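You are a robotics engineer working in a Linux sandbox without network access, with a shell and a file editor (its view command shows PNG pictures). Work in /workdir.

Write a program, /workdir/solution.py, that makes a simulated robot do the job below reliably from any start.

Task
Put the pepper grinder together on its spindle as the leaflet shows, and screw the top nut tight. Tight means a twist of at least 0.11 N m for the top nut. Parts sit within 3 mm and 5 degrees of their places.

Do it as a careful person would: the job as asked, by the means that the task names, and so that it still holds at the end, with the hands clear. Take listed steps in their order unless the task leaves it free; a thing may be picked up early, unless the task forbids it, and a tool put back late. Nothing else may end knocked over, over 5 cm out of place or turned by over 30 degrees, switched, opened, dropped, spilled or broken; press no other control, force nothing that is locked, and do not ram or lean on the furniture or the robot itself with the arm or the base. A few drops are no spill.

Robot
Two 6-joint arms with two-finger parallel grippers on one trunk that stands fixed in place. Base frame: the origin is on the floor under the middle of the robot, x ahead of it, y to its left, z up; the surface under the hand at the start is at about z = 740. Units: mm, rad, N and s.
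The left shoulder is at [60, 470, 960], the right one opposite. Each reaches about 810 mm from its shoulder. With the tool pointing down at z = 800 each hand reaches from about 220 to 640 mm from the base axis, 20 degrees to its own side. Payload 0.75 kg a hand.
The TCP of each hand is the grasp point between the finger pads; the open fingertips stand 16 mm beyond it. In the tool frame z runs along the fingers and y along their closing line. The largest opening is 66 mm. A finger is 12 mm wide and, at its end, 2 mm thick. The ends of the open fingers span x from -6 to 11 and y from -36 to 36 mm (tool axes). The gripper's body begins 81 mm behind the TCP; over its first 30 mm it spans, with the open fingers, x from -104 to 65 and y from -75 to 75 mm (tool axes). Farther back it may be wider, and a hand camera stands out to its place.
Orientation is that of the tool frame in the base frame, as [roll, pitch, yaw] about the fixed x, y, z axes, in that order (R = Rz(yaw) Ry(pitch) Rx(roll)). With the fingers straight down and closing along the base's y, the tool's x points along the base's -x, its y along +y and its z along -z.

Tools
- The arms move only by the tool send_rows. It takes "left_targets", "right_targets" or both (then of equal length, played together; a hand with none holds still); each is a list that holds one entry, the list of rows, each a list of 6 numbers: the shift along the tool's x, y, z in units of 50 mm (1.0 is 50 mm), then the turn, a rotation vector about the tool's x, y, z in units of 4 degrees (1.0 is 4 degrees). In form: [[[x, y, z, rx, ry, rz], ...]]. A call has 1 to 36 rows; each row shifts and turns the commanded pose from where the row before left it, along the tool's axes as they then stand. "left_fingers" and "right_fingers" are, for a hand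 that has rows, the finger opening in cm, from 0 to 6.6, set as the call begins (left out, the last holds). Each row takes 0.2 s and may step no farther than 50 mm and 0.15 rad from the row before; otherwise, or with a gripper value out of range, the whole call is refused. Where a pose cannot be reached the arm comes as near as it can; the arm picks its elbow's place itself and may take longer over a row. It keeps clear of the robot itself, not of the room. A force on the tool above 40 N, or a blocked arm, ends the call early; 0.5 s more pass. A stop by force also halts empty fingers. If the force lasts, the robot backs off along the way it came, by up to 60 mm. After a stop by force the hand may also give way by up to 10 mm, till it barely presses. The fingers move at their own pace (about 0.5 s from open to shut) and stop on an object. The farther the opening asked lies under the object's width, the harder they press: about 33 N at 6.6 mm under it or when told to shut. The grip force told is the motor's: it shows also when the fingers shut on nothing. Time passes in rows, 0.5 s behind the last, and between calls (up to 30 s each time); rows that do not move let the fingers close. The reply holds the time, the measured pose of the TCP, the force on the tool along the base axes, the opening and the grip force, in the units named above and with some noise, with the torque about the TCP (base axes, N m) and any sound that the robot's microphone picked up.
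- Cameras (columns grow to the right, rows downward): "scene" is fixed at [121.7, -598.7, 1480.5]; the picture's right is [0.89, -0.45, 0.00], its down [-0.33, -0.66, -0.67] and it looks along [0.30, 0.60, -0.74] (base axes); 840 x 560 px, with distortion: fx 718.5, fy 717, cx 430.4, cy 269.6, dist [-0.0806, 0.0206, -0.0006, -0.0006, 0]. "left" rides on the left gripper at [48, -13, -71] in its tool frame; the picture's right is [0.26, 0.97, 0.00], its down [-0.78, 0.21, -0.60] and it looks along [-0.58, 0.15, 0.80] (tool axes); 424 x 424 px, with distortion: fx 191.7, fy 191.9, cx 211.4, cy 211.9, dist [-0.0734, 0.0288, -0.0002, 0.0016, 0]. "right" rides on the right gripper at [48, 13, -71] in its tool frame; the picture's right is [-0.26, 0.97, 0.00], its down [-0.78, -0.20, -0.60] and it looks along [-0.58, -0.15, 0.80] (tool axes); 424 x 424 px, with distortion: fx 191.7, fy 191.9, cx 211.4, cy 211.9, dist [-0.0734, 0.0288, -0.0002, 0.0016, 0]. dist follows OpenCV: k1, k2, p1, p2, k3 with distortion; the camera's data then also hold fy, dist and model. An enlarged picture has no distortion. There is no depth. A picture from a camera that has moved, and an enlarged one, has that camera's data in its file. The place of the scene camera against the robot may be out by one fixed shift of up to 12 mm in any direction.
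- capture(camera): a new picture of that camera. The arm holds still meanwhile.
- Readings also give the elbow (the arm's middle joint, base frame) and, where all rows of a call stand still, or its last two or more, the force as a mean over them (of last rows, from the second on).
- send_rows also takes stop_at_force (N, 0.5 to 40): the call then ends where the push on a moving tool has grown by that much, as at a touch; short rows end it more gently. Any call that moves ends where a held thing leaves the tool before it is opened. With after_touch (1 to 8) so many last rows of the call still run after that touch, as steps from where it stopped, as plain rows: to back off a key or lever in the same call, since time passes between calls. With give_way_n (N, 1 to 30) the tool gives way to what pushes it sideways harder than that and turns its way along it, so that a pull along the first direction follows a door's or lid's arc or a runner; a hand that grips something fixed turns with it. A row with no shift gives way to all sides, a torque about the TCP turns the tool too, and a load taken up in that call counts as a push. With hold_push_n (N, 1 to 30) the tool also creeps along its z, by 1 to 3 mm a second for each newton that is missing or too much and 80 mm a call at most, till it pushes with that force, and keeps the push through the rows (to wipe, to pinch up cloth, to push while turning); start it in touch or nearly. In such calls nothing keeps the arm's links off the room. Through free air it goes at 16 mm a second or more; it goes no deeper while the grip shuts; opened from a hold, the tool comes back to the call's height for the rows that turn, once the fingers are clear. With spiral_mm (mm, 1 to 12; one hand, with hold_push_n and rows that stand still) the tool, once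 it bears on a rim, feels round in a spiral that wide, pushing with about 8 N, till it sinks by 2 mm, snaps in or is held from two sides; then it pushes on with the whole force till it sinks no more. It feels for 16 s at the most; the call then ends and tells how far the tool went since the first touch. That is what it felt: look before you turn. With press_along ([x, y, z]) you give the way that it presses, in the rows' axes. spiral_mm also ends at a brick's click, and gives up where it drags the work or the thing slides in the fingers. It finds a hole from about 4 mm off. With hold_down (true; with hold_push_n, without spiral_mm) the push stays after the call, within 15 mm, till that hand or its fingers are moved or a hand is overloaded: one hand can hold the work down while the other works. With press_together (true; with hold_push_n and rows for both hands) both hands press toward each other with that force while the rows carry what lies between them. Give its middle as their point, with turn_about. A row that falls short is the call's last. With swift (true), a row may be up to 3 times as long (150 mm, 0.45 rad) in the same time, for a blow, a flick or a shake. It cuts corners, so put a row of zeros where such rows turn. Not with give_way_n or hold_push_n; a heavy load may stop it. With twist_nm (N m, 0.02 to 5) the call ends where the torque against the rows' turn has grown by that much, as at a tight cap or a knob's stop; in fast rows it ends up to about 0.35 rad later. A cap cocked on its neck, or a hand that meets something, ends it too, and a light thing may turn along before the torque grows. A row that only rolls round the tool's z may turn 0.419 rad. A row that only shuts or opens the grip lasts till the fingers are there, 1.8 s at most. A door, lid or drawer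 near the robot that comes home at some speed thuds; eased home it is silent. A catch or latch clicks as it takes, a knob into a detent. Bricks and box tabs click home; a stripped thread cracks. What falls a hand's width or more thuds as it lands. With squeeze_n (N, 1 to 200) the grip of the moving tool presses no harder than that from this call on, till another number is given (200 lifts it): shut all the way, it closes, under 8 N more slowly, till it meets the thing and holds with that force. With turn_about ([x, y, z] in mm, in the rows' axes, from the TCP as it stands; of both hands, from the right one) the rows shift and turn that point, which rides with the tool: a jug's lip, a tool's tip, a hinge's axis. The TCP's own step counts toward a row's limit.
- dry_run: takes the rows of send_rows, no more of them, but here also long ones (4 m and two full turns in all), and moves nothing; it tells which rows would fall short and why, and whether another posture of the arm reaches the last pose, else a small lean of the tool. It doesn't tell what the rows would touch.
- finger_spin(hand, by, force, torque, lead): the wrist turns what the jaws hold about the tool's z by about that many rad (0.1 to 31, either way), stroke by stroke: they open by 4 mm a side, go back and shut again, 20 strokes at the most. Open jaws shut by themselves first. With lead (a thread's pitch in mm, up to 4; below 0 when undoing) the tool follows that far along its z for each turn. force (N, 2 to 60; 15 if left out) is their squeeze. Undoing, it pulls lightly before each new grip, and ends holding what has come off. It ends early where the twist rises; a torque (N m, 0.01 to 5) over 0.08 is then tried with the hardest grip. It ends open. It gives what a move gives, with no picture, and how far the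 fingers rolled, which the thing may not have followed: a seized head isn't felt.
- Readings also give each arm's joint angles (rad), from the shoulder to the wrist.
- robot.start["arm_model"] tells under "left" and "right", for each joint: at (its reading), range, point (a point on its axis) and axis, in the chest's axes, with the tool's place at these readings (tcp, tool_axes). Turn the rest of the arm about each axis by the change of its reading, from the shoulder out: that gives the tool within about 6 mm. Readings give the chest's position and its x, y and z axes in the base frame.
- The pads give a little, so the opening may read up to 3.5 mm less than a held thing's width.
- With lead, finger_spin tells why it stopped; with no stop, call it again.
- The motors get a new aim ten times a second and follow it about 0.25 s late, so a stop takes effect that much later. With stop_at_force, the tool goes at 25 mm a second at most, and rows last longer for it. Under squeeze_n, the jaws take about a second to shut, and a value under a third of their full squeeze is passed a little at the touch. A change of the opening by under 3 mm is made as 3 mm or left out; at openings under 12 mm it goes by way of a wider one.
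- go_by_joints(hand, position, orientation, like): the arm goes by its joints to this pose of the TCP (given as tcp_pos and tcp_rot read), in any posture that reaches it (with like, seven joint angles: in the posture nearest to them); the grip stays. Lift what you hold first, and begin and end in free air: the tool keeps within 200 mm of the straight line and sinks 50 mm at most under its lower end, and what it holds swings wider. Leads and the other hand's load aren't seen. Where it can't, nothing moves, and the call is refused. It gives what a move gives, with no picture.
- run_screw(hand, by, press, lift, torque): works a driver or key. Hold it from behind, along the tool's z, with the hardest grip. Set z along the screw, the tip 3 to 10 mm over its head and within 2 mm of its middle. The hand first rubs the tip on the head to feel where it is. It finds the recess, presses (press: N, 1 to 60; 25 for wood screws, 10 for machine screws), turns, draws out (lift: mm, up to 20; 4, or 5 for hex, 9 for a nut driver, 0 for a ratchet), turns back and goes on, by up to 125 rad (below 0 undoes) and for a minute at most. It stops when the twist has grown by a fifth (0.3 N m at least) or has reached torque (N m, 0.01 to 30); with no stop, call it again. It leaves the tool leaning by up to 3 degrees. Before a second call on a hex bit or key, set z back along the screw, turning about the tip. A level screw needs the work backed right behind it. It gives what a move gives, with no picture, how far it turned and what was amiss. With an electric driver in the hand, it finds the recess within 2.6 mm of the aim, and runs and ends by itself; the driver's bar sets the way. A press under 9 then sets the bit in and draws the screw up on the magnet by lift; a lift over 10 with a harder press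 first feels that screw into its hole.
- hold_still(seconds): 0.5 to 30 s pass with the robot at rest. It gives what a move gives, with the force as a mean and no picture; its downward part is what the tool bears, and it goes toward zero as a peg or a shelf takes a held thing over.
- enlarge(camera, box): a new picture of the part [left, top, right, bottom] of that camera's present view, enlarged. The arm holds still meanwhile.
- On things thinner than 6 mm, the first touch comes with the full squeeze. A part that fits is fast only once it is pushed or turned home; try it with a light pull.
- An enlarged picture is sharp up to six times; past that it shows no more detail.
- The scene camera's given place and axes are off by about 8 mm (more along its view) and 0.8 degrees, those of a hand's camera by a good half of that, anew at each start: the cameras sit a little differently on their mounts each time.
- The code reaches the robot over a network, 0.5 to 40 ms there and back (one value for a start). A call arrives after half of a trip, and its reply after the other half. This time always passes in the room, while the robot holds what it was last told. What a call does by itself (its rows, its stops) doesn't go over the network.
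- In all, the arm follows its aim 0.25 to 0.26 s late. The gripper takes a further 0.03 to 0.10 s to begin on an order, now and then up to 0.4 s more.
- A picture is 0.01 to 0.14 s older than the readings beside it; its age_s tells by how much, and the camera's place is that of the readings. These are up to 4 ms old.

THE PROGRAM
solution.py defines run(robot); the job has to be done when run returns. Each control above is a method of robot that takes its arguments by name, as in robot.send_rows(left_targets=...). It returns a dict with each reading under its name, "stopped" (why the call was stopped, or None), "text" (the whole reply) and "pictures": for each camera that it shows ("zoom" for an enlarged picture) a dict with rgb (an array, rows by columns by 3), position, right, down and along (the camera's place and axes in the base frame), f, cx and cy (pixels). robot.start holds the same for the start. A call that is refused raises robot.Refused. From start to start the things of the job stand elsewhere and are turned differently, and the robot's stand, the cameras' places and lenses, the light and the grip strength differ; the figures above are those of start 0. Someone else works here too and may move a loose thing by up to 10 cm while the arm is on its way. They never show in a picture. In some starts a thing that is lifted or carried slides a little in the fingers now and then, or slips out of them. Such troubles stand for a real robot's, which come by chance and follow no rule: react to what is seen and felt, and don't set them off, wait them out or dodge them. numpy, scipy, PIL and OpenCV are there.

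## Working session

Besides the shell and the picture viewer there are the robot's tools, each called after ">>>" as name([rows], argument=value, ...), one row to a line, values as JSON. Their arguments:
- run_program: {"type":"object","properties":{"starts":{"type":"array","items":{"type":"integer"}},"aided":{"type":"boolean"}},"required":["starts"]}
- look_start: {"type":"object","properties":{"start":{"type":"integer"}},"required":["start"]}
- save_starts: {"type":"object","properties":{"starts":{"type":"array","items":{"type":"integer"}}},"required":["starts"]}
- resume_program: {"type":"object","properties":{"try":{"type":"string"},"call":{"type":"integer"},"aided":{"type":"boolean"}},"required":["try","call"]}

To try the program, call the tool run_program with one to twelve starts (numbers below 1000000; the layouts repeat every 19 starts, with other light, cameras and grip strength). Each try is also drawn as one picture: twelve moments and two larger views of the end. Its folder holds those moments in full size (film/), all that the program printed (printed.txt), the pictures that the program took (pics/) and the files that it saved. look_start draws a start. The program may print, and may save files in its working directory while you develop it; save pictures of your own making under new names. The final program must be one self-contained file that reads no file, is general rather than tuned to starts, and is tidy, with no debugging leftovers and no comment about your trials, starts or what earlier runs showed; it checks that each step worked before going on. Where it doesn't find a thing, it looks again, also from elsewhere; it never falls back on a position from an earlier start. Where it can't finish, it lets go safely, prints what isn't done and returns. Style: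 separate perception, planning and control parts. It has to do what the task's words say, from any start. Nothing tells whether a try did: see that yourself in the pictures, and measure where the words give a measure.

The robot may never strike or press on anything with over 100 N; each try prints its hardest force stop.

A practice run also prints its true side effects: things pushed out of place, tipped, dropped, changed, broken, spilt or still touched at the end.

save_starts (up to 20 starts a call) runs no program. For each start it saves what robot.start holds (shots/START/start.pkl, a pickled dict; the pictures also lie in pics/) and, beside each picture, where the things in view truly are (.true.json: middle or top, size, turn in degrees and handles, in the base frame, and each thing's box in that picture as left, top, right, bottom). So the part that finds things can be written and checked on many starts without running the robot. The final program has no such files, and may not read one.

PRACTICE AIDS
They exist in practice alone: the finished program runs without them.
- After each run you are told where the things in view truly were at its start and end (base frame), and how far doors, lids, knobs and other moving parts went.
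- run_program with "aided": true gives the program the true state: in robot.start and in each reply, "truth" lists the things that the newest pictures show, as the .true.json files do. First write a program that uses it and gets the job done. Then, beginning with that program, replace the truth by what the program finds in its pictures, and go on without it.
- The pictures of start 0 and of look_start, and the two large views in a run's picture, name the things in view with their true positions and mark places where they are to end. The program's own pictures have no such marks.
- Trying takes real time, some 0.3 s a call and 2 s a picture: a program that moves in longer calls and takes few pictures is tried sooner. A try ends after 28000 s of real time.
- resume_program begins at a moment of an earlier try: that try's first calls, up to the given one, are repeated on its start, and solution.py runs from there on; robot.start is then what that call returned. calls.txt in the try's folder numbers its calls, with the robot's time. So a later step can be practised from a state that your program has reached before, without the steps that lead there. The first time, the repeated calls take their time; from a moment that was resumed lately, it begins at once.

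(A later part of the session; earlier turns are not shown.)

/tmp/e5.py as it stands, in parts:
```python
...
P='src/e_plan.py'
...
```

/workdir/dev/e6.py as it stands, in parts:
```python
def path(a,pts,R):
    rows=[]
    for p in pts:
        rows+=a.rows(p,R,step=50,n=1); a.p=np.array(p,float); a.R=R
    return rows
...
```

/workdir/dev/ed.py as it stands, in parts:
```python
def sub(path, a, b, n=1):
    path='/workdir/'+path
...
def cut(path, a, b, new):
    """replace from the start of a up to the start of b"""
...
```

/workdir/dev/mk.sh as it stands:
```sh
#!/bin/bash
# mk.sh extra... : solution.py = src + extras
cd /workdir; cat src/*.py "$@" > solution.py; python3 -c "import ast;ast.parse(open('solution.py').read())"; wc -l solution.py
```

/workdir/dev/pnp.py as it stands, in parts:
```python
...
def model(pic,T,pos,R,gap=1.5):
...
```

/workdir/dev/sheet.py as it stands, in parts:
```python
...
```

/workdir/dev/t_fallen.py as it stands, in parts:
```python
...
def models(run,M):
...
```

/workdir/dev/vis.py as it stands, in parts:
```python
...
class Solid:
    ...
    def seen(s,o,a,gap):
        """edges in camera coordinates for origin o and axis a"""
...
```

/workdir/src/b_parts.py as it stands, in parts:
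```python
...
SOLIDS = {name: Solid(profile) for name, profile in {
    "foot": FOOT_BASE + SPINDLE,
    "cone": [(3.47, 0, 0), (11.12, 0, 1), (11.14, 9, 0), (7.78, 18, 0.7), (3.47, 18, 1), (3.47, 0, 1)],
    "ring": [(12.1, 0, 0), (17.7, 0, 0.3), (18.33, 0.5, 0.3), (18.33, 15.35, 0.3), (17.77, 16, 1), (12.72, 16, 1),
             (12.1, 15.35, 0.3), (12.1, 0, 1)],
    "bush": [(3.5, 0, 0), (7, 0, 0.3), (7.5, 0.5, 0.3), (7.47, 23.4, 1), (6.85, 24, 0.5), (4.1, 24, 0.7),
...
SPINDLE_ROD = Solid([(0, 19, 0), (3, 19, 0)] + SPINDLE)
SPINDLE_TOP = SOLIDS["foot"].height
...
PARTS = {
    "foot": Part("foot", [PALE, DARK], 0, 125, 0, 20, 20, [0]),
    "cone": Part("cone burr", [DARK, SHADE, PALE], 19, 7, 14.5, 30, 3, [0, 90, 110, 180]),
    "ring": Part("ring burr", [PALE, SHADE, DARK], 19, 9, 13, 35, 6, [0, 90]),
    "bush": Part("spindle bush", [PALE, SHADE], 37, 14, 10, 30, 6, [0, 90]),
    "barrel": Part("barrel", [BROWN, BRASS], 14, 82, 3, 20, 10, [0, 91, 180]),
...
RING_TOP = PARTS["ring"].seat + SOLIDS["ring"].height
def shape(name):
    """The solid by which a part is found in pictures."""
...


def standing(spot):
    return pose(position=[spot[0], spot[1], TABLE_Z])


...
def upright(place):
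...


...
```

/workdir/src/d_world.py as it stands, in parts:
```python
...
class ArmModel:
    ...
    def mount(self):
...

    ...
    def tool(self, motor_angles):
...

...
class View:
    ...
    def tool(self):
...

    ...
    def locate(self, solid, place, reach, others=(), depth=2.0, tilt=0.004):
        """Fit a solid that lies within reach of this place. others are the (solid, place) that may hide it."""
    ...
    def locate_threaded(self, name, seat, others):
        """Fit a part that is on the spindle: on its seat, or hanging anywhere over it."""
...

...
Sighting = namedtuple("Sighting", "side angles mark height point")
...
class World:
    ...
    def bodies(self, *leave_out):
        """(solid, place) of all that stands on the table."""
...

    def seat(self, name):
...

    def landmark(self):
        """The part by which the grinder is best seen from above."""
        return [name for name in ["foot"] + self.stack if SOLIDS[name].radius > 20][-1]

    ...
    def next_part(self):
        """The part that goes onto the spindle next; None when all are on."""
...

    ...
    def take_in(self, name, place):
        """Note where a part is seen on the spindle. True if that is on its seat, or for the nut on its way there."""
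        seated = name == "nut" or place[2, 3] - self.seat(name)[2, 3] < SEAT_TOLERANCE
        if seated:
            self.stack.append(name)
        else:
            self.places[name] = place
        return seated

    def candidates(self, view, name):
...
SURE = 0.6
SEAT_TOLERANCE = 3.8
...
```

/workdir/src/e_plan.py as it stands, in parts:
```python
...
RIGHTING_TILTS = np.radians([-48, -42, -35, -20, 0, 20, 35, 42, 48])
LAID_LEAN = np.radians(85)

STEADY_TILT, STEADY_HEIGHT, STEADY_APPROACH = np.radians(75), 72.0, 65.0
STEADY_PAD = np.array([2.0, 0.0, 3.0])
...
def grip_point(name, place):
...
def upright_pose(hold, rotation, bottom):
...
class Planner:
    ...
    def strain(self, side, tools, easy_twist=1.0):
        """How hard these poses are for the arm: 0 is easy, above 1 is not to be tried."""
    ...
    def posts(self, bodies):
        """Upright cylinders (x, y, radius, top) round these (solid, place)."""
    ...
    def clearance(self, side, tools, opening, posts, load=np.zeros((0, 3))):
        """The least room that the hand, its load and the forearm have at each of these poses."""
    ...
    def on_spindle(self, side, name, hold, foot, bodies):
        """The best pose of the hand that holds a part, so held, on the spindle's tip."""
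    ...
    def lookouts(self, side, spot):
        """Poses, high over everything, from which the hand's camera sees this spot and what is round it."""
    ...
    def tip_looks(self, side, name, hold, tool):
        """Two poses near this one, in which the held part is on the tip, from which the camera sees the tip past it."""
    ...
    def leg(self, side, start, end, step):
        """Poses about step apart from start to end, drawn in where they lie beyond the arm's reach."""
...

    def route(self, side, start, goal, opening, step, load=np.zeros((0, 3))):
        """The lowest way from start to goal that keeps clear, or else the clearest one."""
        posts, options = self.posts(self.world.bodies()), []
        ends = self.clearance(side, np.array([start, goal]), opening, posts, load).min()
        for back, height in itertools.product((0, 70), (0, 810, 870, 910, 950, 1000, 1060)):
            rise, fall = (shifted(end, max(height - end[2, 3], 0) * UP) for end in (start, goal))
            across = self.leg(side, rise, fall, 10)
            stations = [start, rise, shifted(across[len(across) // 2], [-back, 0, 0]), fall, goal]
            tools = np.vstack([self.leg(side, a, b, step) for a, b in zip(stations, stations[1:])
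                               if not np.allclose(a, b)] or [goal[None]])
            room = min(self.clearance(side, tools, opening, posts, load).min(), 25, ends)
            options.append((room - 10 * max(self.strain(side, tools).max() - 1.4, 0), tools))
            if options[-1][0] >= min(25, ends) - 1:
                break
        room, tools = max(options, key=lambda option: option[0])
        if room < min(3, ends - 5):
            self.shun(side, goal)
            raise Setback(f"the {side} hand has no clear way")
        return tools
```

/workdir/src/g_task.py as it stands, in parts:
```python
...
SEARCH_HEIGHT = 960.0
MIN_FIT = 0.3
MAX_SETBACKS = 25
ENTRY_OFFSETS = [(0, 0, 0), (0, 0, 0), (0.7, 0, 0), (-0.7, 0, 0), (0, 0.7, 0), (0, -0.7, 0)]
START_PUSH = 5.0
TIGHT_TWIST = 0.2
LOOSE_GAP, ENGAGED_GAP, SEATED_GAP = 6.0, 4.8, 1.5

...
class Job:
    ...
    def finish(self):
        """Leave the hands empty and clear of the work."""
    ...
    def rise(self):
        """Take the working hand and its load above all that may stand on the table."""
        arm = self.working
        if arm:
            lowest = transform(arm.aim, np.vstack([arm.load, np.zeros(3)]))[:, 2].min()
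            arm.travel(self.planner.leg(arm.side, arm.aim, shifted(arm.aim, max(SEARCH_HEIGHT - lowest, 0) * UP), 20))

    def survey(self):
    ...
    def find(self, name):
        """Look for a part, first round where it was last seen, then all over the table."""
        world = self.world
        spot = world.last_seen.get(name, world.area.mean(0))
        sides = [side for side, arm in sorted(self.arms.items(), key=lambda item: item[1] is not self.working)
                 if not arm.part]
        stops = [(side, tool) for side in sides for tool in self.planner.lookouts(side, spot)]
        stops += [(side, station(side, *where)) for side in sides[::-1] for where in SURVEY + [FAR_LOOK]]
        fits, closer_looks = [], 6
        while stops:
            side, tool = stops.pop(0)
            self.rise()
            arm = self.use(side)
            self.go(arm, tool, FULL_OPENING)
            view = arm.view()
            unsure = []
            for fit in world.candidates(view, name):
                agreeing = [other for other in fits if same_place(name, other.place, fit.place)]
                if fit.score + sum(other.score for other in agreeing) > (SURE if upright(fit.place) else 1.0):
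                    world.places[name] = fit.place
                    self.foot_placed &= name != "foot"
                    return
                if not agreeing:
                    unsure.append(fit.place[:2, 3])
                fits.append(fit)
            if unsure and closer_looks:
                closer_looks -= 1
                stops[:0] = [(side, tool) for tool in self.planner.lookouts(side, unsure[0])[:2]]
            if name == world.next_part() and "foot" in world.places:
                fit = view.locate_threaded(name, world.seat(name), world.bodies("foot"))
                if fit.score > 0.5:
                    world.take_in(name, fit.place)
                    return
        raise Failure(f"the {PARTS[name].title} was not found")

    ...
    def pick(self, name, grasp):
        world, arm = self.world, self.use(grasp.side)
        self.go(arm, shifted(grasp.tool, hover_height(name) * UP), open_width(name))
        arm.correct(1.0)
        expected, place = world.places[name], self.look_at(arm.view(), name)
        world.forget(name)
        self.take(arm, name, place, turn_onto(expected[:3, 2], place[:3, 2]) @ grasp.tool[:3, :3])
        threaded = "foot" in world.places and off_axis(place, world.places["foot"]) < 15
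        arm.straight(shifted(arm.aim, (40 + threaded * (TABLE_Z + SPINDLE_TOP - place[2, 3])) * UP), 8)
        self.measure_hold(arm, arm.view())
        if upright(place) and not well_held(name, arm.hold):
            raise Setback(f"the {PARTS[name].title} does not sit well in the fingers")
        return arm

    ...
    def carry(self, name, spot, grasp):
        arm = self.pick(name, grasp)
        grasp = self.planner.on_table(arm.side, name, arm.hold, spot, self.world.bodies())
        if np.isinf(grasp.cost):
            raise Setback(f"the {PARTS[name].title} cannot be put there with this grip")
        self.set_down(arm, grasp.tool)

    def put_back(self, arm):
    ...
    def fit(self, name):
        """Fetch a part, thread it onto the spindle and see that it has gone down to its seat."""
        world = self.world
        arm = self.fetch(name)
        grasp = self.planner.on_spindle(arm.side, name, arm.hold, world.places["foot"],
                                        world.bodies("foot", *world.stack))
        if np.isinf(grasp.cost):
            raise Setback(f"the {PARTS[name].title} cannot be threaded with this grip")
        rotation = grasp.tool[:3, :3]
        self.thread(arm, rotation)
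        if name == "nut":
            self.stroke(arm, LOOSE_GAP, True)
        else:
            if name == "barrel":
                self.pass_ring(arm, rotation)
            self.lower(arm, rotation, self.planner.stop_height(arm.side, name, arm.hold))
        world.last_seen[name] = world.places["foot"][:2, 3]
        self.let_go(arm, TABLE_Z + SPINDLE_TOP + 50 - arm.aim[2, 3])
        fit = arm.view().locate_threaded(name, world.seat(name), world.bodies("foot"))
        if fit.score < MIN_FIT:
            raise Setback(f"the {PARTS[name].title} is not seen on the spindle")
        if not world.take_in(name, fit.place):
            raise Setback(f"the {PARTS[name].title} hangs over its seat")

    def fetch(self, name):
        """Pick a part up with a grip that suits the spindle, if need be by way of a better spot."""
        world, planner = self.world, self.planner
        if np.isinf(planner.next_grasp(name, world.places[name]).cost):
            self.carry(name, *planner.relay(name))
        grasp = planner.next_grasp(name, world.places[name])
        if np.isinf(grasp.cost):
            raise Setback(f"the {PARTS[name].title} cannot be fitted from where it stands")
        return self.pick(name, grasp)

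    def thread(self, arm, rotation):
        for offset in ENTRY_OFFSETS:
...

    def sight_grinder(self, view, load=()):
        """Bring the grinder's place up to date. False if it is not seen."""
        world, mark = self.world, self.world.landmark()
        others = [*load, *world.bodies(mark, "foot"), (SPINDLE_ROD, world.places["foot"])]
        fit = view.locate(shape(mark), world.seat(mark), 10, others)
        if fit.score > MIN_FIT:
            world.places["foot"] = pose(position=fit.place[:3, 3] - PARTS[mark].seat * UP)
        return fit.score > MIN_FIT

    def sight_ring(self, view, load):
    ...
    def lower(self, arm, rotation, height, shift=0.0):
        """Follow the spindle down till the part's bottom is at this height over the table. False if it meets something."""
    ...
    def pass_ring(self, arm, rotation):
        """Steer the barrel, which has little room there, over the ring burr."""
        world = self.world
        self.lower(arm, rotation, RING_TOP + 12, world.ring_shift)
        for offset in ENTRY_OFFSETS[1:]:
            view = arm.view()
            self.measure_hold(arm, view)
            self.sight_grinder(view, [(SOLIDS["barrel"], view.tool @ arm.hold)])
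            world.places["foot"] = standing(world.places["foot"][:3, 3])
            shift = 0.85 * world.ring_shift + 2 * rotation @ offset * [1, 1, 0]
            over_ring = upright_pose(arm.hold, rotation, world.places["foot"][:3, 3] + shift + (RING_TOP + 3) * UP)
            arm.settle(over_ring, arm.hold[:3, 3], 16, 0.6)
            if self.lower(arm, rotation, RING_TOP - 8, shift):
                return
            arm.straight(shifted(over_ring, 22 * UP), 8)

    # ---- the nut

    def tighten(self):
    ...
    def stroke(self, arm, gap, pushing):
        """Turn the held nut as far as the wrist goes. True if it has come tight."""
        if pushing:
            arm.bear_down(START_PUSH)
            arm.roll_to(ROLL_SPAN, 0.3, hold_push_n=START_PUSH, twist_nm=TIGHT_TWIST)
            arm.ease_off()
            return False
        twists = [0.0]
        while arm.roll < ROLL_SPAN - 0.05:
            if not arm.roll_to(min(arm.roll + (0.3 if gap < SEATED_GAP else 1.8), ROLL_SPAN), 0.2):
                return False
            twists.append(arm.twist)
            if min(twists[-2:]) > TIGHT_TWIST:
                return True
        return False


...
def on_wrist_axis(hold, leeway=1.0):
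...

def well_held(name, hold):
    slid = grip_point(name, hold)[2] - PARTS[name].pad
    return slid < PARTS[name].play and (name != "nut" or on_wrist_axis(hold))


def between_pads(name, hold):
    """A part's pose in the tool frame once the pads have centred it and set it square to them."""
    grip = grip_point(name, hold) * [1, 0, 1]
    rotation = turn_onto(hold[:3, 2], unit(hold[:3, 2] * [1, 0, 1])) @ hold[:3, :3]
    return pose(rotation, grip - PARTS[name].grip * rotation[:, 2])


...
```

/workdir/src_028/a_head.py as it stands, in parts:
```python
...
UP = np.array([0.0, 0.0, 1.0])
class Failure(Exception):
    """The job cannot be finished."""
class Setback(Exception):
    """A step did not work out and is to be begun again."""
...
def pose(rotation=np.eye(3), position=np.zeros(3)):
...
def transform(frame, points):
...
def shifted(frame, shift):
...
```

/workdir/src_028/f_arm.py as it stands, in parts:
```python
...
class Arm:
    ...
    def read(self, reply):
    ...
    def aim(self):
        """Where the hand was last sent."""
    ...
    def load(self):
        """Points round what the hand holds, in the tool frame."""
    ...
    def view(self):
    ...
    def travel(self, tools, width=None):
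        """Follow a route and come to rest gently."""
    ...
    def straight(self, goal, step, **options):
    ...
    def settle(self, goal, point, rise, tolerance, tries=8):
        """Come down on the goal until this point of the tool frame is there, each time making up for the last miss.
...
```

```bash
cd /workdir && awk '$1>=424 && $1<=437' runs/030_start13/out.txt | cut -c1-170; ls runs/030_start13/*.pkl; cat dev/lib.py dev/ed.py; cat dev/t_right.py | head -30
```

```text
424       r go rows 12 [ 529.34 -229.86  804.17] miss [-3.89 -0.46  3.42] [ 0.6  0.7 -0.1] F [-9. -6.  4.] op 39.6
426     locate look_at collar 0.70 [ 537.55 -230.23  744.27] d [ 0.94 -0.23  0.27] tilt 0.1
427       r take rows 3 [ 533.59 -228.87  769.85] miss [-0.59  0.73  0.83] [-0.  -0.3 -0. ] F [-6. -5.  4.] op 39.6
428       r settle rows 5 [ 533.37 -227.85  760.82] miss [-0.81  1.75 -0.2 ] [-0.1  0.2  0.4] F [-7. -5.  4.] op 39.6
429       r settle rows 5 [ 534.86 -228.42  761.43] miss [0.68 1.18 0.41] [-0.1 -0.1  0.1] F [-2. -2.  4.] op 39.6
430       r settle rows 5 [ 536.05 -228.34  762.75] miss [1.87 1.26 1.74] [ 0.4 -0.3  0.1] F [-1. -2.  3.] op 39.6
431       r settle rows 5 [ 534.25 -229.63  761.03] miss [ 0.07 -0.02  0.02] [ 0.2 -0.1  0.2] F [-3. -1.  5.] op 39.6
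432       r take rows 2 [ 533.55 -229.83  759.82] miss [-0.63 -0.23 -1.2 ] [ 0.2 -0.  -0.1] F [-9. -6.  5.] op 18.7
433       r pick rows 6 [ 529.75 -233.7   783.37] miss [ -4.43  -4.1  -17.65] [-0.9  1.4 -0.5] F [ 1.  0. -8.] op 18.7
435     locate measure_hold collar 0.80 [ 533.34 -234.28  767.23] d [ 0.3   0.32 -0.56] tilt 0.2
435     hold [ 1.01  0.38 15.17] [-19.78   0.07]
435 PICKED collar right tilt 20 yaw -10 grip at [ 1.01  0.38 15.17] axis [-0.34  0.   -0.94] ([530.0, -233.0, 768.0], 1)
435 PRINT Setback: the right hand has no clear way
435 SNAP collar
435 SETDOWN collar right tilt 20 yaw -40 at [ 534. -228.  760.] lean 0
436       r go rows 7 [ 530.08 -227.06  803.52] miss [-4.    0.79  3.4 ] [ 0.6  0.2 -0.2] F [-9. -7.  3.] op 18.7
runs/030_start13/log.pkl
runs/030_start13/snap_137.pkl
runs/030_start13/snap_148.pkl
runs/030_start13/snap_152.pkl
runs/030_start13/snap_196.pkl
runs/030_start13/snap_243.pkl
runs/030_start13/snap_284.pkl
runs/030_start13/snap_337.pkl
runs/030_start13/snap_379.pkl
runs/030_start13/snap_422.pkl
runs/030_start13/snap_435.pkl
runs/030_start13/snap_479.pkl
runs/030_start13/snap_524.pkl
import pickle,sys,glob,os,time
sys.path.insert(0,'/workdir/dev')
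from sheet import sheet
def load_src(g,*names):
    for f in sorted(glob.glob('/workdir/src/*.py')):
        if not names or os.path.basename(f)[0] in names: exec(compile(open(f).read(),f,'exec'),g)
import numpy as np, cv2
np.set_printoptions(precision=2,suppress=True,linewidth=200)
NAMES={'pepper grinder foot':'foot','cone burr':'cone','ring burr':'ring','spindle bush':'bush','pepper grinder barrel':'barrel','spindle guide':'guide','pepper grinder head':'head','brass collar':'collar','top nut':'nut'}
def load(run):
    D=pickle.load(open(f'/workdir/runs/{run}/log.pkl','rb')); last=D['start']; pics=[]
    for i,l in enumerate(D['log']):
        if 'time_s' in l['r']: last=l['r']
        for c,p in l['r']['pictures'].items():
            p=dict(p); p['rgb']=cv2.imdecode(p['rgb'],cv2.IMREAD_UNCHANGED)
            pics.append(dict(i=i,side=l['kw'].get('camera'),zoom=c=='zoom',p=p,tag=l['tag'],r=last,truth={NAMES[t['name']]:t for t in l['r'].get('truth',[]) or [] if t['name'] in NAMES}))
    return D,pics
def sub(path, a, b, n=1):
    path='/workdir/'+path
    s=open(path).read(); assert s.count(a)==n,(path,a[:60],s.count(a))
    open(path,'w').write(s.replace(a,b))
def cut(path, a, b, new):
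    """replace from the start of a up to the start of b"""
    path='/workdir/'+path
    s=open(path).read(); i=s.index(a); j=s.index(b,i+1) if b else len(s)
    open(path,'w').write(s[:i]+new+s[j:])
exec(open('/workdir/dev/replay.py').read())
L=pickle.load(open('/workdir/dev/layouts.pkl','rb')); start=pickle.load(open('/workdir/shots/0/start.pkl','rb'))
def desc(g):
    t=g.tool; return '%s %d/%d(%.1f)'%(g.side[0],-round(np.degrees(np.arctan2(t[2,0],-t[2,2]))),round(np.degrees(np.arctan2(-t[0,1],t[1,1]))),g.cost)
rng=np.random.default_rng(int(sys.argv[1]))
for k in range(int(sys.argv[2])):
    s=rng.integers(19); T,wall=L[s]; t0=time.time(); W=World(start); W.places={n:standing(p) for n,p in T.items()}; W.wall=wall-4
    c=np.vstack([transform(p,so.shell()) for so,p in W.bodies()])[:,:2]; W.area=np.array([c.min(0),c.max(0)]); P=Planner(W)
    name=rng.choice(['barrel','barrel','bush','bush','cone','ring','guide','head','collar','nut','nut']); lean=rng.choice(PARTS[name].leans[1:]) if name!='barrel' else 91
    for n in list(PARTS)[1:list(PARTS).index(name)]: W.places.pop(n,None); W.stack.append(n)
    if name not in W.places or 'foot' not in W.places: continue
    while True:
        spot=rng.uniform(W.area[0],W.area[1])
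        if P.room_at(name,spot[None])>10: break
    W.places[name]=resting(SOLIDS[name],np.radians(lean),rng.uniform(-3.14,3.14),spot)
    out=[s,name,lean,spot.round(),round(np.degrees(heading_of(W.places[name]))),':']
    try:
      for _ in range(4):
        g,pl=P.righting(name); hold=inverse(g.tool)@pl; W.forget(name)
        d=P.putting_down(g.side,name,hold,P.resting_spots(name,W.last_seen[name])); pl=d.tool@hold; le=np.degrees(np.arccos(np.clip(pl[2,2],-1,1)))
        out+=[desc(g),'->',desc(d),'lean %.0f;'%le]
        if le<60 or name=='guide': break
        W.places[name]=resting(SOLIDS[name],np.radians(90),heading_of(pl),transform(pl,SOLIDS[name].middle)[:2])
      else: out+=['LOOP']
    except Failure as e: out+=['FAIL']
    print(*out,'%.0fs'%(time.time()-t0),flush=True)
```

```bash
cd /workdir && cat > dev/snapload.py <<'E'
exec(open('/workdir/dev/replay.py').read())
class R0:
    Refused=Exception
def restore(run,call):
    D=pickle.load(open('/workdir/runs/%s/log.pkl'%run,'rb')); S=pickle.load(open('/workdir/runs/%s/snap_%d.pkl'%(run,call),'rb'))
    r=R0(); r.start=D['start']; j=Job(r); c=j.world.calibration
    for s,m in c.models.items(): m.errors,m.seen_tcp=S['models'][s]
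    c.marks,c.sightings=S['cal'][0],[Sighting(*x) for x in S['cal'][1]]
    vars(j.world).update(S['world']); vars(j).update(S['job']); j.working=j.arms.get(S['working'])
    for s,a in j.arms.items(): vars(a).update(S['arms'][s])
    return j
def desc(t): return 'tilt %.0f yaw %.0f at %s' % (np.degrees(np.arctan2(t[2, 0], -t[2, 2])) * -1, np.degrees(np.arctan2(-t[0, 1], t[1, 1])), t[:3, 3].round())
E
cat > /tmp/a.py <<'E'
exec(open('/workdir/dev/snapload.py').read())
j=restore('030_start13',435); w=j.world; P=j.planner; arm=j.arms['right']; name='collar'
g=P.on_spindle(arm.side,name,arm.hold,w.places['foot'],w.bodies('foot',*w.stack)); print(desc(g.tool),g.cost, w.wall)
on_tip=upright_pose(arm.hold,g.tool[:3,:3],w.places['foot'][:3,3]+SPINDLE_TOP*UP)
for t in P.tip_looks(arm.side,name,arm.hold,on_tip):
    print(desc(arm.aim),desc(t)); start,goal=arm.aim,t; side='right'; posts=P.posts(w.bodies()); op=arm.opening; load=arm.load; self=P
    print('ends',P.clearance(side,np.array([start,goal]),op,posts,load))
    for back,height in itertools.product((0,70),(0,810,870,910,950,1000,1060)):
            rise, fall = (shifted(end, max(height - end[2, 3], 0) * UP) for end in (start, goal))
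            across = self.leg(side, rise, fall, 10)
            stations = [start, rise, shifted(across[len(across) // 2], [-back, 0, 0]), fall, goal]
            tools = np.vstack([self.leg(side, a, b, 28) for a, b in zip(stations, stations[1:]) if not np.allclose(a, b)] or [goal[None]])
            c=self.clearance(side,tools,op,posts,load); print(back,height,c.round(),self.strain(side,tools).max().round(2))
    break
E
python3 /tmp/a.py
```

```text
tilt 20 yaw 60 at [364. -52. 927.] 0.00010597025974479912 579.555516223795
tilt 20 yaw -10 at [ 534. -230.  801.] tilt 20 yaw 60 at [350. -26. 949.]
ends [13.87 21.68]
0 0 [24. 31. 39. 38. 39. 33. 25. 13.  5.  1. 10. 22.] 0.0
0 810 [ 8. 18. 28. 37. 41. 42. 36. 27. 15.  6.  3. 10. 22.] 0.0
0 870 [-2. -7. -4.  3. 13. 26. 39. 54. 45. 32. 17. 11. 14. 22.] 0.0
0 910 [ -3. -10.   3.  22.  30.  38.  42.  50.  57.  48.  34.  28.  14.  18.  22.] 0.0
0 950 [ -4. -10.  -3.  15.  26.  23.  44.  61.  65.  67.  70.  57.  41.  31.  23.  23.  23.  22.] 0.0
0 1000 [ -4. -10.  -3.  15.  26.  23.  25.  27.  45.  61.  73.  86.  91.  81.  73.  73.  73.  73.  73.  47.  22.] 0.0
0 1060 [ -4. -11.  -0.  17.  26.  23.  25.  27.  30.  31.  48.  64.  78.  89. 101. 112. 126. 133. 133. 133. 133. 105.  77.  49.  22.] 0.21
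70 0 [30. 40. 50. 40. 32. 33. 28. 18.  9. -2.  2.  8. 22.] 0.0
70 810 [ 8. 24. 41. 56. 42. 37. 36. 31. 21. 11. -0.  3.  8. 22.] 0.0
70 870 [-2. -7. -4.  1. 23. 42. 61. 59. 50. 40. 28. 15. 15.  7. 14. 22.] 0.0
70 910 [ -3. -10.   3.  22.  29.  36.  44.  62.  66.  54.  42.  31.  25.  17.  15.  18.  22.] 0.0
70 950 [ -4. -10.  -3.  15.  26.  23.  48.  62.  68.  75.  75.  62.  49.  41.  35.  23.  23.  23.  23.  22.] 0.0
70 1000 [ -4. -10.  -3.  15.  26.  23.  25.  27.  49.  72.  91. 108.  91.  89.  74.  73.  73.  73.  73.  73.  73.  47.  22.] 0.0
70 1060 [ -4. -11.  -0.  17.  26.  23.  25.  27.  30.  31.  52.  73.  92. 110. 127. 133. 133. 133. 133. 133. 133. 133. 133. 105.  77.  49.  22.] 0.21
```

View /workdir/runs/030_start13/film.png

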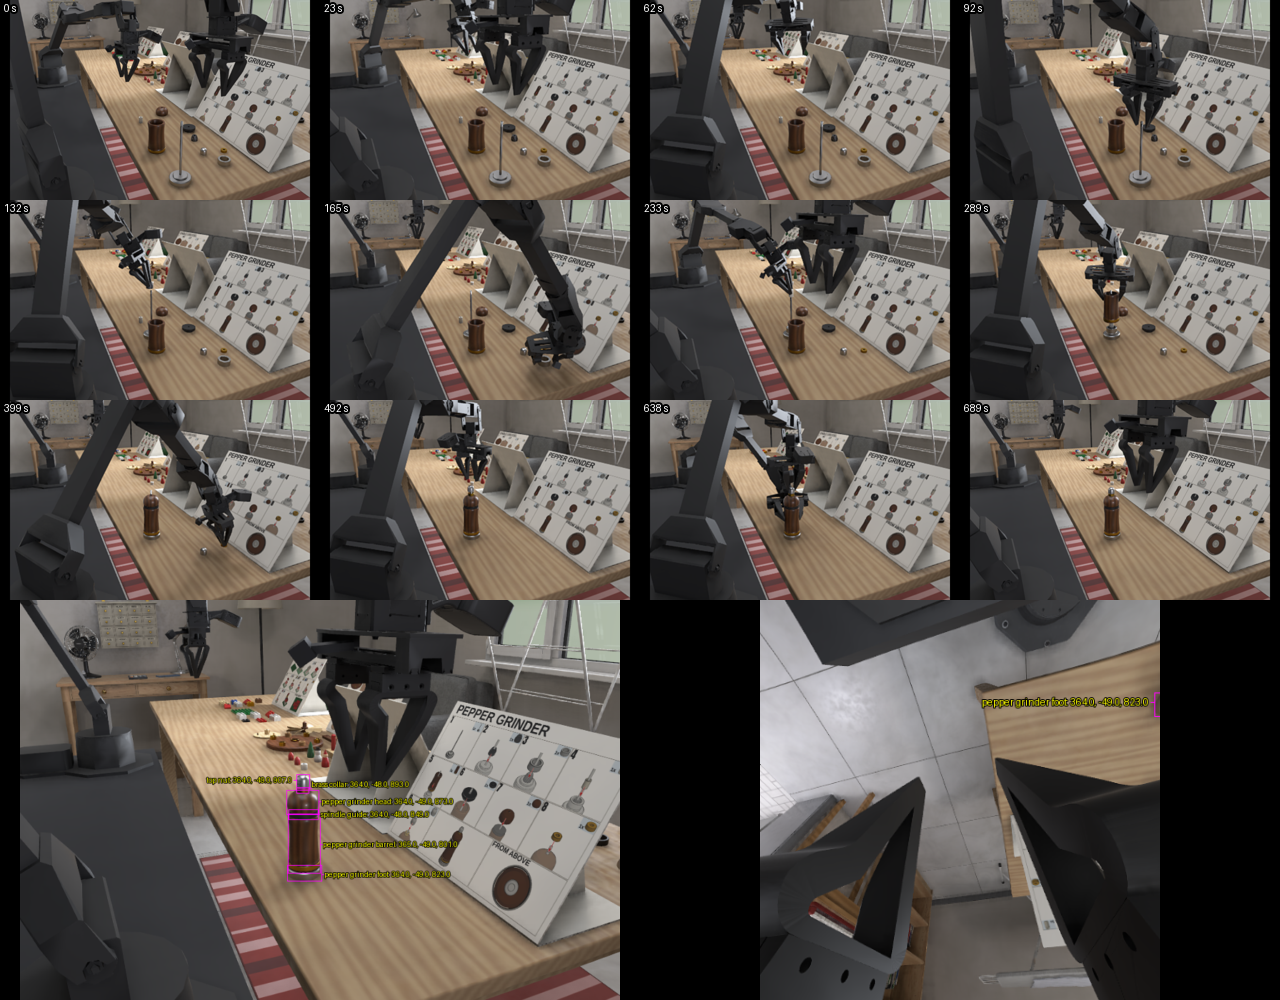

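```bash
cd /workdir && cp -r src src_030 && cat > /tmp/e.py <<'E'
import sys; sys.path.insert(0,'/workdir/dev')
from ed import *
# routes that draw back from the leaflets
sub('src/e_plan.py','''    def route(self, side, start, goal, opening, step, load=np.zeros((0, 3))):
        """The lowest way from start to goal that keeps clear, or else the clearest one."""
        posts, options = self.posts(self.world.bodies()), []
        ends = self.clearance(side, np.array([start, goal]), opening, posts, load).min()
        for back, height in itertools.product((0, 70), (0, 810, 870, 910, 950, 1000, 1060)):
            rise, fall = (shifted(end, max(height - end[2, 3], 0) * UP) for end in (start, goal))
''','''    def raised(self, tool, height, retreat):
        """The pose at no less than this height and, if it is near the leaflets, drawn back from them by retreat."""
        return shifted(tool, [-retreat * (tool[0, 3] > self.world.wall - 120), 0, max(height - tool[2, 3], 0)])

    def way_up(self, side, start, height, opening, load):
        """The way straight up to this height, or else a slanting one if that keeps clearer of the leaflets."""
        posts = self.posts(self.world.bodies())
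        ways = [self.leg(side, start, self.raised(start, height, retreat), 20) for retreat in (0, 50)]
        here, *rooms = (self.clearance(side, tools, opening, posts, load).min() for tools in (start[None], *ways))
        return ways[int(rooms[0] < min(here - 5, rooms[1], 5))]

    def route(self, side, start, goal, opening, step, load):
        """The lowest way from start to goal that keeps clear, or else the clearest one."""
        posts, options = self.posts(self.world.bodies()), []
        ends = self.clearance(side, np.array([start, goal]), opening, posts, load).min()
        for (back, retreat), height in itertools.product(((0, 0), (70, 0), (20, 50)), ROUTE_HEIGHTS):
            rise, fall = (self.raised(end, height, retreat) for end in (start, goal))
''')
sub('src/e_plan.py','''LAID_LEAN = np.radians(85)
''','''LAID_LEAN = np.radians(85)
ROUTE_HEIGHTS = (0, 810, 870, 910, 950, 1000, 1060)
''')
sub('src/g_task.py','''            lowest = transform(arm.aim, np.vstack([arm.load, np.zeros(3)]))[:, 2].min()
            arm.travel(self.planner.leg(arm.side, arm.aim, shifted(arm.aim, max(SEARCH_HEIGHT - lowest, 0) * UP), 20))
''','''            hang = -(arm.load @ arm.aim[2, :3]).min(initial=0)
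            arm.travel(self.planner.way_up(arm.side, arm.aim, SEARCH_HEIGHT + hang, arm.opening, arm.load))
''')
# tightness
sub('src/g_task.py','''            if min(twists[-2:]) > TIGHT_TWIST:''','''            if np.mean(twists[-2:]) > TIGHT_TWIST:''')
sub('src/g_task.py','TIGHT_TWIST = 0.2\n','TIGHT_TWIST = 0.195\n')
# ring
sub('src/g_task.py','''            arm.settle(over_ring, arm.hold[:3, 3], 16, 0.6)
            if self.lower(arm, rotation, RING_TOP - 8, shift):
                return
            arm.straight(shifted(over_ring, 22 * UP), 8)
''','''            arm.settle(over_ring, arm.hold[:3, 3], 16, 0.6)
            free_trim = arm.trim
            if self.lower(arm, rotation, RING_TOP - 8, shift):
                return
            arm.trim = free_trim
            arm.straight(shifted(over_ring, 32 * UP), 15)
''')
sub('src/g_task.py','(RING_TOP + 3) * UP)','(RING_TOP + 4) * UP)')
# seeing a part on a dragged spindle
sub('src/g_task.py','''        fit = arm.view().locate_threaded(name, world.seat(name), world.bodies("foot"))
        if fit.score < MIN_FIT:
            raise Setback(f"the {PARTS[name].title} is not seen on the spindle")
        if not world.take_in(name, fit.place):
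            raise Setback(f"the {PARTS[name].title} hangs over its seat")
''','''        if not self.sight_threaded(arm.view(), name):
            raise Setback(f"the {PARTS[name].title} is not seen on the spindle")
        if name not in world.stack:
            raise Setback(f"the {PARTS[name].title} hangs over its seat")

    def sight_threaded(self, view, name):
        """Note where a part is on the spindle, which may have been dragged a little. False if it is not seen there."""
        world = self.world
        fit = view.locate_threaded(name, world.seat(name), world.bodies("foot"))
        if fit.score < SURE:
            marks = [name] * is_broad(name) + [world.landmark()]
            if any(self.sight_grinder(view, (), mark, 25, CLEAR_FIT) for mark in marks):
                fit = view.locate_threaded(name, world.seat(name), world.bodies("foot"))
        if fit.score > CLEAR_FIT:
            world.take_in(name, fit.place)
        return fit.score > CLEAR_FIT
''')
sub('src/g_task.py','''            if name == world.next_part() and "foot" in world.places:
                fit = view.locate_threaded(name, world.seat(name), world.bodies("foot"))
                if fit.score > 0.5:
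                    world.take_in(name, fit.place)
                    return
''','''            if name == world.next_part() and "foot" in world.places and not fits and self.sight_threaded(view, name):
                return
''')
sub('src/g_task.py','''    def sight_grinder(self, view, load=()):
        """Bring the grinder's place up to date. False if it is not seen."""
        world, mark = self.world, self.world.landmark()
        others = [*load, *world.bodies(mark, "foot"), (SPINDLE_ROD, world.places["foot"])]
        fit = view.locate(shape(mark), world.seat(mark), 10, others)
        if fit.score > MIN_FIT:
            world.places["foot"] = pose(position=fit.place[:3, 3] - PARTS[mark].seat * UP)
        return fit.score > MIN_FIT
''','''    def sight_grinder(self, view, load, mark=None, reach=10, enough=MIN_FIT):
        """Bring the grinder's place up to date from one of its parts. False if that is not seen."""
        world = self.world
        mark = mark or world.landmark()
        others = [*load, *world.bodies(mark, "foot"), (SPINDLE_ROD, world.places["foot"])]
        fit = view.locate(shape(mark), world.seat(mark), reach, others)
        if fit.score > enough:
            world.places["foot"] = pose(position=fit.place[:3, 3] - PARTS[mark].seat * UP)
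        return fit.score > enough
''')
sub('src/g_task.py','MIN_FIT = 0.3\n','MIN_FIT, CLEAR_FIT = 0.3, 0.5\n')
sub('src/d_world.py','''if SOLIDS[name].radius > 20][-1]''','''if is_broad(name)][-1]''')
sub('src/b_parts.py','''def standing(spot):''','''def is_broad(name):
    """Whether a fitted part hides what is under it."""
    return SOLIDS[name].radius > 20


def standing(spot):''')
sub('src/d_world.py','''        """Note where a part is seen on the spindle. True if that is on its seat, or for the nut on its way there."""
        seated = name == "nut" or place[2, 3] - self.seat(name)[2, 3] < SEAT_TOLERANCE
        if seated:
            self.stack.append(name)
        else:
            self.places[name] = place
        return seated
''','''        """Note where a part is seen on the spindle. It counts as fitted on its seat, the nut on its way there."""
        if name == "nut" or place[2, 3] - self.seat(name)[2, 3] < SEAT_TOLERANCE:
            self.stack.append(name)
        else:
            self.places[name] = place
''')
# nut on the wrist's axis only when it is to be fitted
sub('src/g_task.py','''        if upright(place) and not well_held(name, arm.hold):
            raise Setback(f"the {PARTS[name].title} does not sit well in the fingers")
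''','''        if upright(place) and grip_point(name, arm.hold)[2] > PARTS[name].pad + PARTS[name].play:
            raise Setback(f"the {PARTS[name].title} has slid down in the fingers")
''')
sub('src/g_task.py','''        return self.pick(name, grasp)

    def thread(''','''        arm = self.pick(name, grasp)
        if name == "nut" and not on_wrist_axis(arm.hold):
            raise Setback("the top nut sits askew in the fingers")
        return arm

    def thread(''')
cut('src/g_task.py','def well_held(','def between_pads(','')
E
python3 /tmp/e.py && grep -n "not fits" src/g_task.py
```

```text
154:            if name == world.next_part() and "foot" in world.places and not fits and self.sight_threaded(view, name):
```

```bash
cd /workdir && sed -i 's/ and not fits and self.sight_threaded/ and self.sight_threaded/' src/g_task.py && cat > /tmp/b.py <<'E'
exec(open('/workdir/dev/replay.py').read())
ims=[]
for run,lo,hi in (('030_start2',198,201),('030_start2',243,247),('030_start8',293,298)):
    D,P=load(run)
    for p in P:
        if lo<=p['i']+1<=hi: ims.append(cv2.resize(p['p']['rgb'],(330,330),interpolation=cv2.INTER_AREA))
while len(ims)%5: ims.append(np.zeros_like(ims[0]))
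cv2.imwrite('/workdir/view/out.png',np.vstack([np.hstack(ims[i:i+5]) for i in range(0,len(ims),5)])[...,::-1])
E
python3 /tmp/b.py
```

```text
(no output)
```

View /workdir/view/out.png

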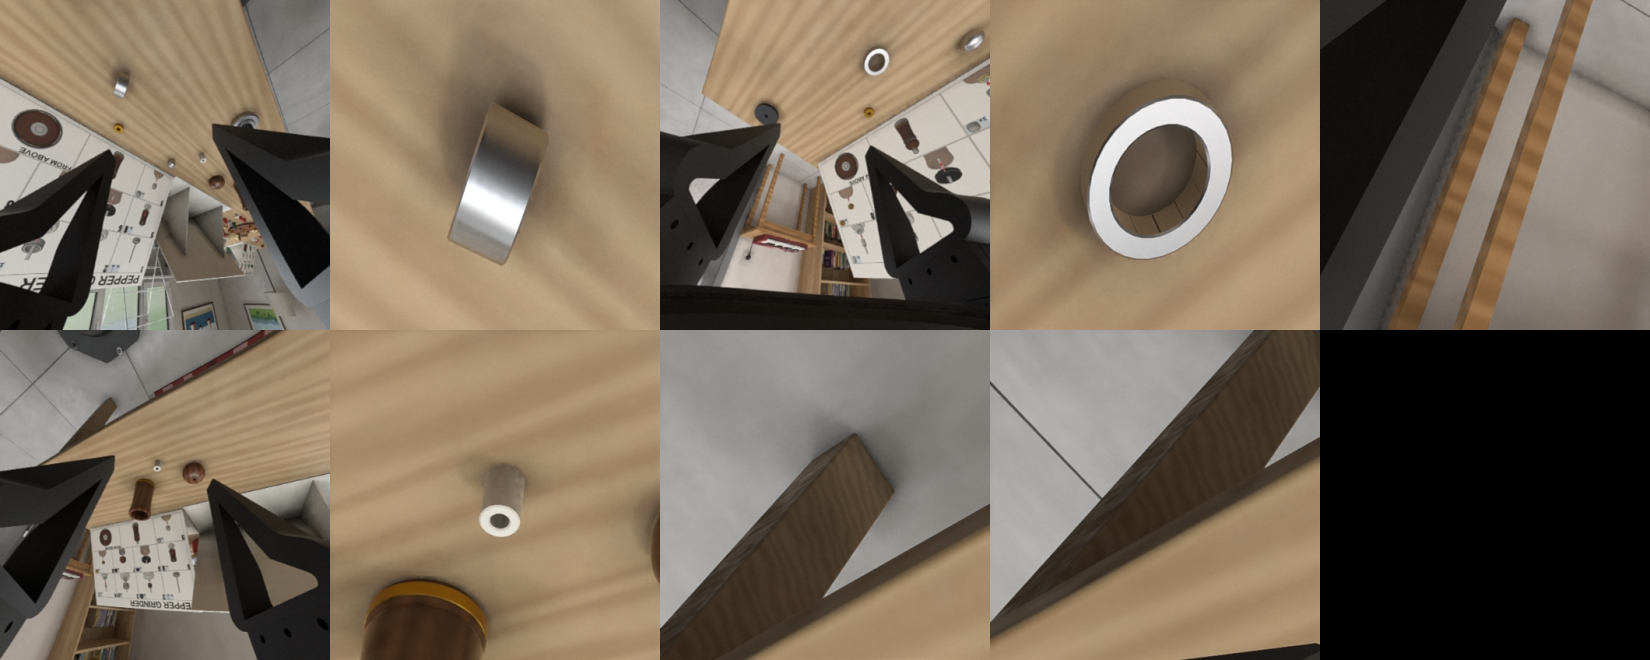

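```bash
cd /workdir && cat > /tmp/e.py <<'E'
import sys; sys.path.insert(0,'/workdir/dev')
from ed import *
sub('src/g_task.py','''        fits, closer_looks = [], 6
        while stops:
            side, tool = stops.pop(0)
            self.rise()
''','''        fits, eyes, closer_looks = [], [], 6
        while stops:
            side, tool = stops.pop(0)
            eye = transform(tool, self.arms[side].model.mount[:3, 3])
            if any(np.linalg.norm(eye - other) < 30 for other in eyes):
                continue
            eyes.append(eye)
            self.rise()
''')
sub('src/g_task.py','self.planner.lookouts(side, unsure[0])[:2]]','self.planner.lookouts(side, unsure[0])]')
E
python3 /tmp/e.py; ls runs/030_start8/snap*; cat > dev/x_res.py <<'E'


def experiment(robot):
    j, what = restore(robot, RUN, CALL)
    for a in j.arms.values(): a.read(robot._r.start)
    j.survey = lambda: None
    step = j.next_step
    def limited():
        if UNTIL in j.world.stack: raise Failure('experiment over')
        step()
    j.next_step = limited
    try: j.run()
    except Failure as e: print(e)
    j.finish()
E
(cat dev/x_res.py; echo "RUN, CALL, UNTIL = '030_start8', 352, 'barrel'") > /tmp/x.py; dev/mk.sh dev/dbg.py /tmp/x.py; grep -n "Job.sight_grinder\|'sight_grinder'" dev/dbg.py | cut -c1-100
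```

```text
runs/030_start8/snap_150.pkl
runs/030_start8/snap_174.pkl
runs/030_start8/snap_185.pkl
runs/030_start8/snap_240.pkl
runs/030_start8/snap_289.pkl
runs/030_start8/snap_292.pkl
runs/030_start8/snap_352.pkl
runs/030_start8/snap_473.pkl
runs/030_start8/snap_477.pkl
runs/030_start8/snap_530.pkl
runs/030_start8/snap_549.pkl
runs/030_start8/snap_596.pkl
runs/030_start8/snap_637.pkl
runs/030_start8/snap_673.pkl
runs/030_start8/snap_710.pkl
2208 solution.py
53:wrap(Job, 'sight_grinder', lambda j, r, *a: say('      true', *[(n, *[int(c) for c in TRUTH[n]['c
```

>>> resume_program(try="030_start8", call=352, aided=true)

```text
start 8: the program ran to its end; ended at 312 s after 0 calls; force stops 0; side effects: none; picture: runs/032_start8/film.png
truly, at the start (base frame, mm): pepper grinder foot middle [479.0, -49.0, 823.0], turned -157.0 degrees; cone burr middle [585.0, 183.0, 749.0], turned -98.0 degrees; ring burr middle [395.0, -37.0, 748.0], turned -1.0 degrees; spindle bush middle [360.0, 209.0, 752.0], turned 137.0 degrees; pepper grinder barrel middle [490.0, 92.0, 787.0], turned -8.0 degrees; spindle guide middle [581.0, 28.0, 747.0], turned -109.0 degrees; pepper grinder head middle [490.0, 226.0, 756.0], turned 40.0 degrees; brass collar middle [486.0, -237.0, 744.0], turned 26.0 degrees; top nut middle [454.0, -126.0, 750.0], turned -88.0 degrees; leaflet middle [716.0, 360.0, 873.0], turned 90.0 degrees; leaflet middle [724.0, -65.0, 873.0], turned -90.0 degrees
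truly, at the end (base frame, mm): pepper grinder foot middle [379.0, -118.0, 823.0], turned -148.0 degrees; cone burr middle [379.0, -119.0, 768.0], turned -164.0 degrees; ring burr middle [378.0, -119.0, 767.0], turned 29.0 degrees; spindle bush middle [379.0, -118.0, 789.0], turned 41.0 degrees; pepper grinder barrel middle [490.0, 92.0, 787.0], turned -8.0 degrees; spindle guide middle [581.0, 28.0, 747.0], turned -109.0 degrees; pepper grinder head middle [490.0, 226.0, 756.0], turned 40.0 degrees; brass collar middle [486.0, -237.0, 744.0], turned 26.0 degrees; top nut middle [454.0, -126.0, 750.0], turned -88.0 degrees; leaflet middle [724.0, -65.0, 873.0], turned -90.0 degrees
ide), open('snap_%d.pkl' % NCALL[0], 'wb'))
        ^^^^^^^^^^^^^^^^^^^^^^^^^^^^^^^^^^^^^^^^^^^^^^^^^^^^^^^^^^^^^^^^^^^^^^^^^^^^^^^^^^^^^^^^^^^^^^^^^^^^^^^^^^^^^^^^^^^^^^^^^^^^^^^^^^^^^^^^^^^^^^^^^^^^^^^^^^^^^^^^^^^^^^^^^^^^^^^^^
AttributeError: Can't get local object 'experiment.<locals>.<lambda>'
```

```bash
cd /workdir && cat > dev/x_res.py <<'E'


def experiment(robot):
    j, what = restore(robot, RUN, CALL)
    for a in j.arms.values(): a.read(robot._r.start)
    Job.survey = lambda j: None
    step = Job.next_step
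    def limited(j):
        if UNTIL in j.world.stack: raise Failure('experiment over')
        step(j)
    Job.next_step = limited
    try: j.run()
    except Failure as e: print(e)
    j.finish()
E
(cat dev/x_res.py; echo "RUN, CALL, UNTIL = '030_start8', 352, 'barrel'") > /tmp/x.py; dev/mk.sh dev/dbg.py /tmp/x.py
```

```text
2208 solution.py
```

>>> resume_program(try="030_start8", call=352, aided=true)

```text
start 8: the program ran to its end; ended at 432 s after 120 calls; force stops 0; side effects: none; picture: runs/033_start8/film.png
truly, at the start (base frame, mm): pepper grinder foot middle [479.0, -49.0, 823.0], turned -157.0 degrees; cone burr middle [585.0, 183.0, 749.0], turned -98.0 degrees; ring burr middle [395.0, -37.0, 748.0], turned -1.0 degrees; spindle bush middle [360.0, 209.0, 752.0], turned 137.0 degrees; pepper grinder barrel middle [490.0, 92.0, 787.0], turned -8.0 degrees; spindle guide middle [581.0, 28.0, 747.0], turned -109.0 degrees; pepper grinder head middle [490.0, 226.0, 756.0], turned 40.0 degrees; brass collar middle [486.0, -237.0, 744.0], turned 26.0 degrees; top nut middle [454.0, -126.0, 750.0], turned -88.0 degrees; leaflet middle [716.0, 360.0, 873.0], turned 90.0 degrees; leaflet middle [724.0, -65.0, 873.0], turned -90.0 degrees
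truly, at the end (base frame, mm): pepper grinder foot middle [375.0, -113.0, 823.0], turned -148.0 degrees; ring burr middle [373.0, -112.0, 767.0], turned 32.0 degrees; pepper grinder barrel middle [382.0, -123.0, 821.0], turned 14.0 degrees; spindle guide middle [581.0, 28.0, 747.0], turned -109.0 degrees; brass collar middle [486.0, -237.0, 744.0], turned 26.0 degrees; top nut middle [454.0, -126.0, 750.0], turned -88.0 degrees; leaflet middle [724.0, -65.0, 873.0], turned -90.0 degrees
 self.sight_threaded(arm.view(), name):
           ~~~~~~~~~~~~~~~~~~~^^^^^^^^^^^^^^^^^^
  File "solution.py", line 1868, in sight_threaded
    marks = [name] * is_broad(name) + [world.landmark()]
            ~~~~~~~^~~~~~~~~~~~~~~~
TypeError: can't multiply sequence by non-int of type 'numpy.bool'
```

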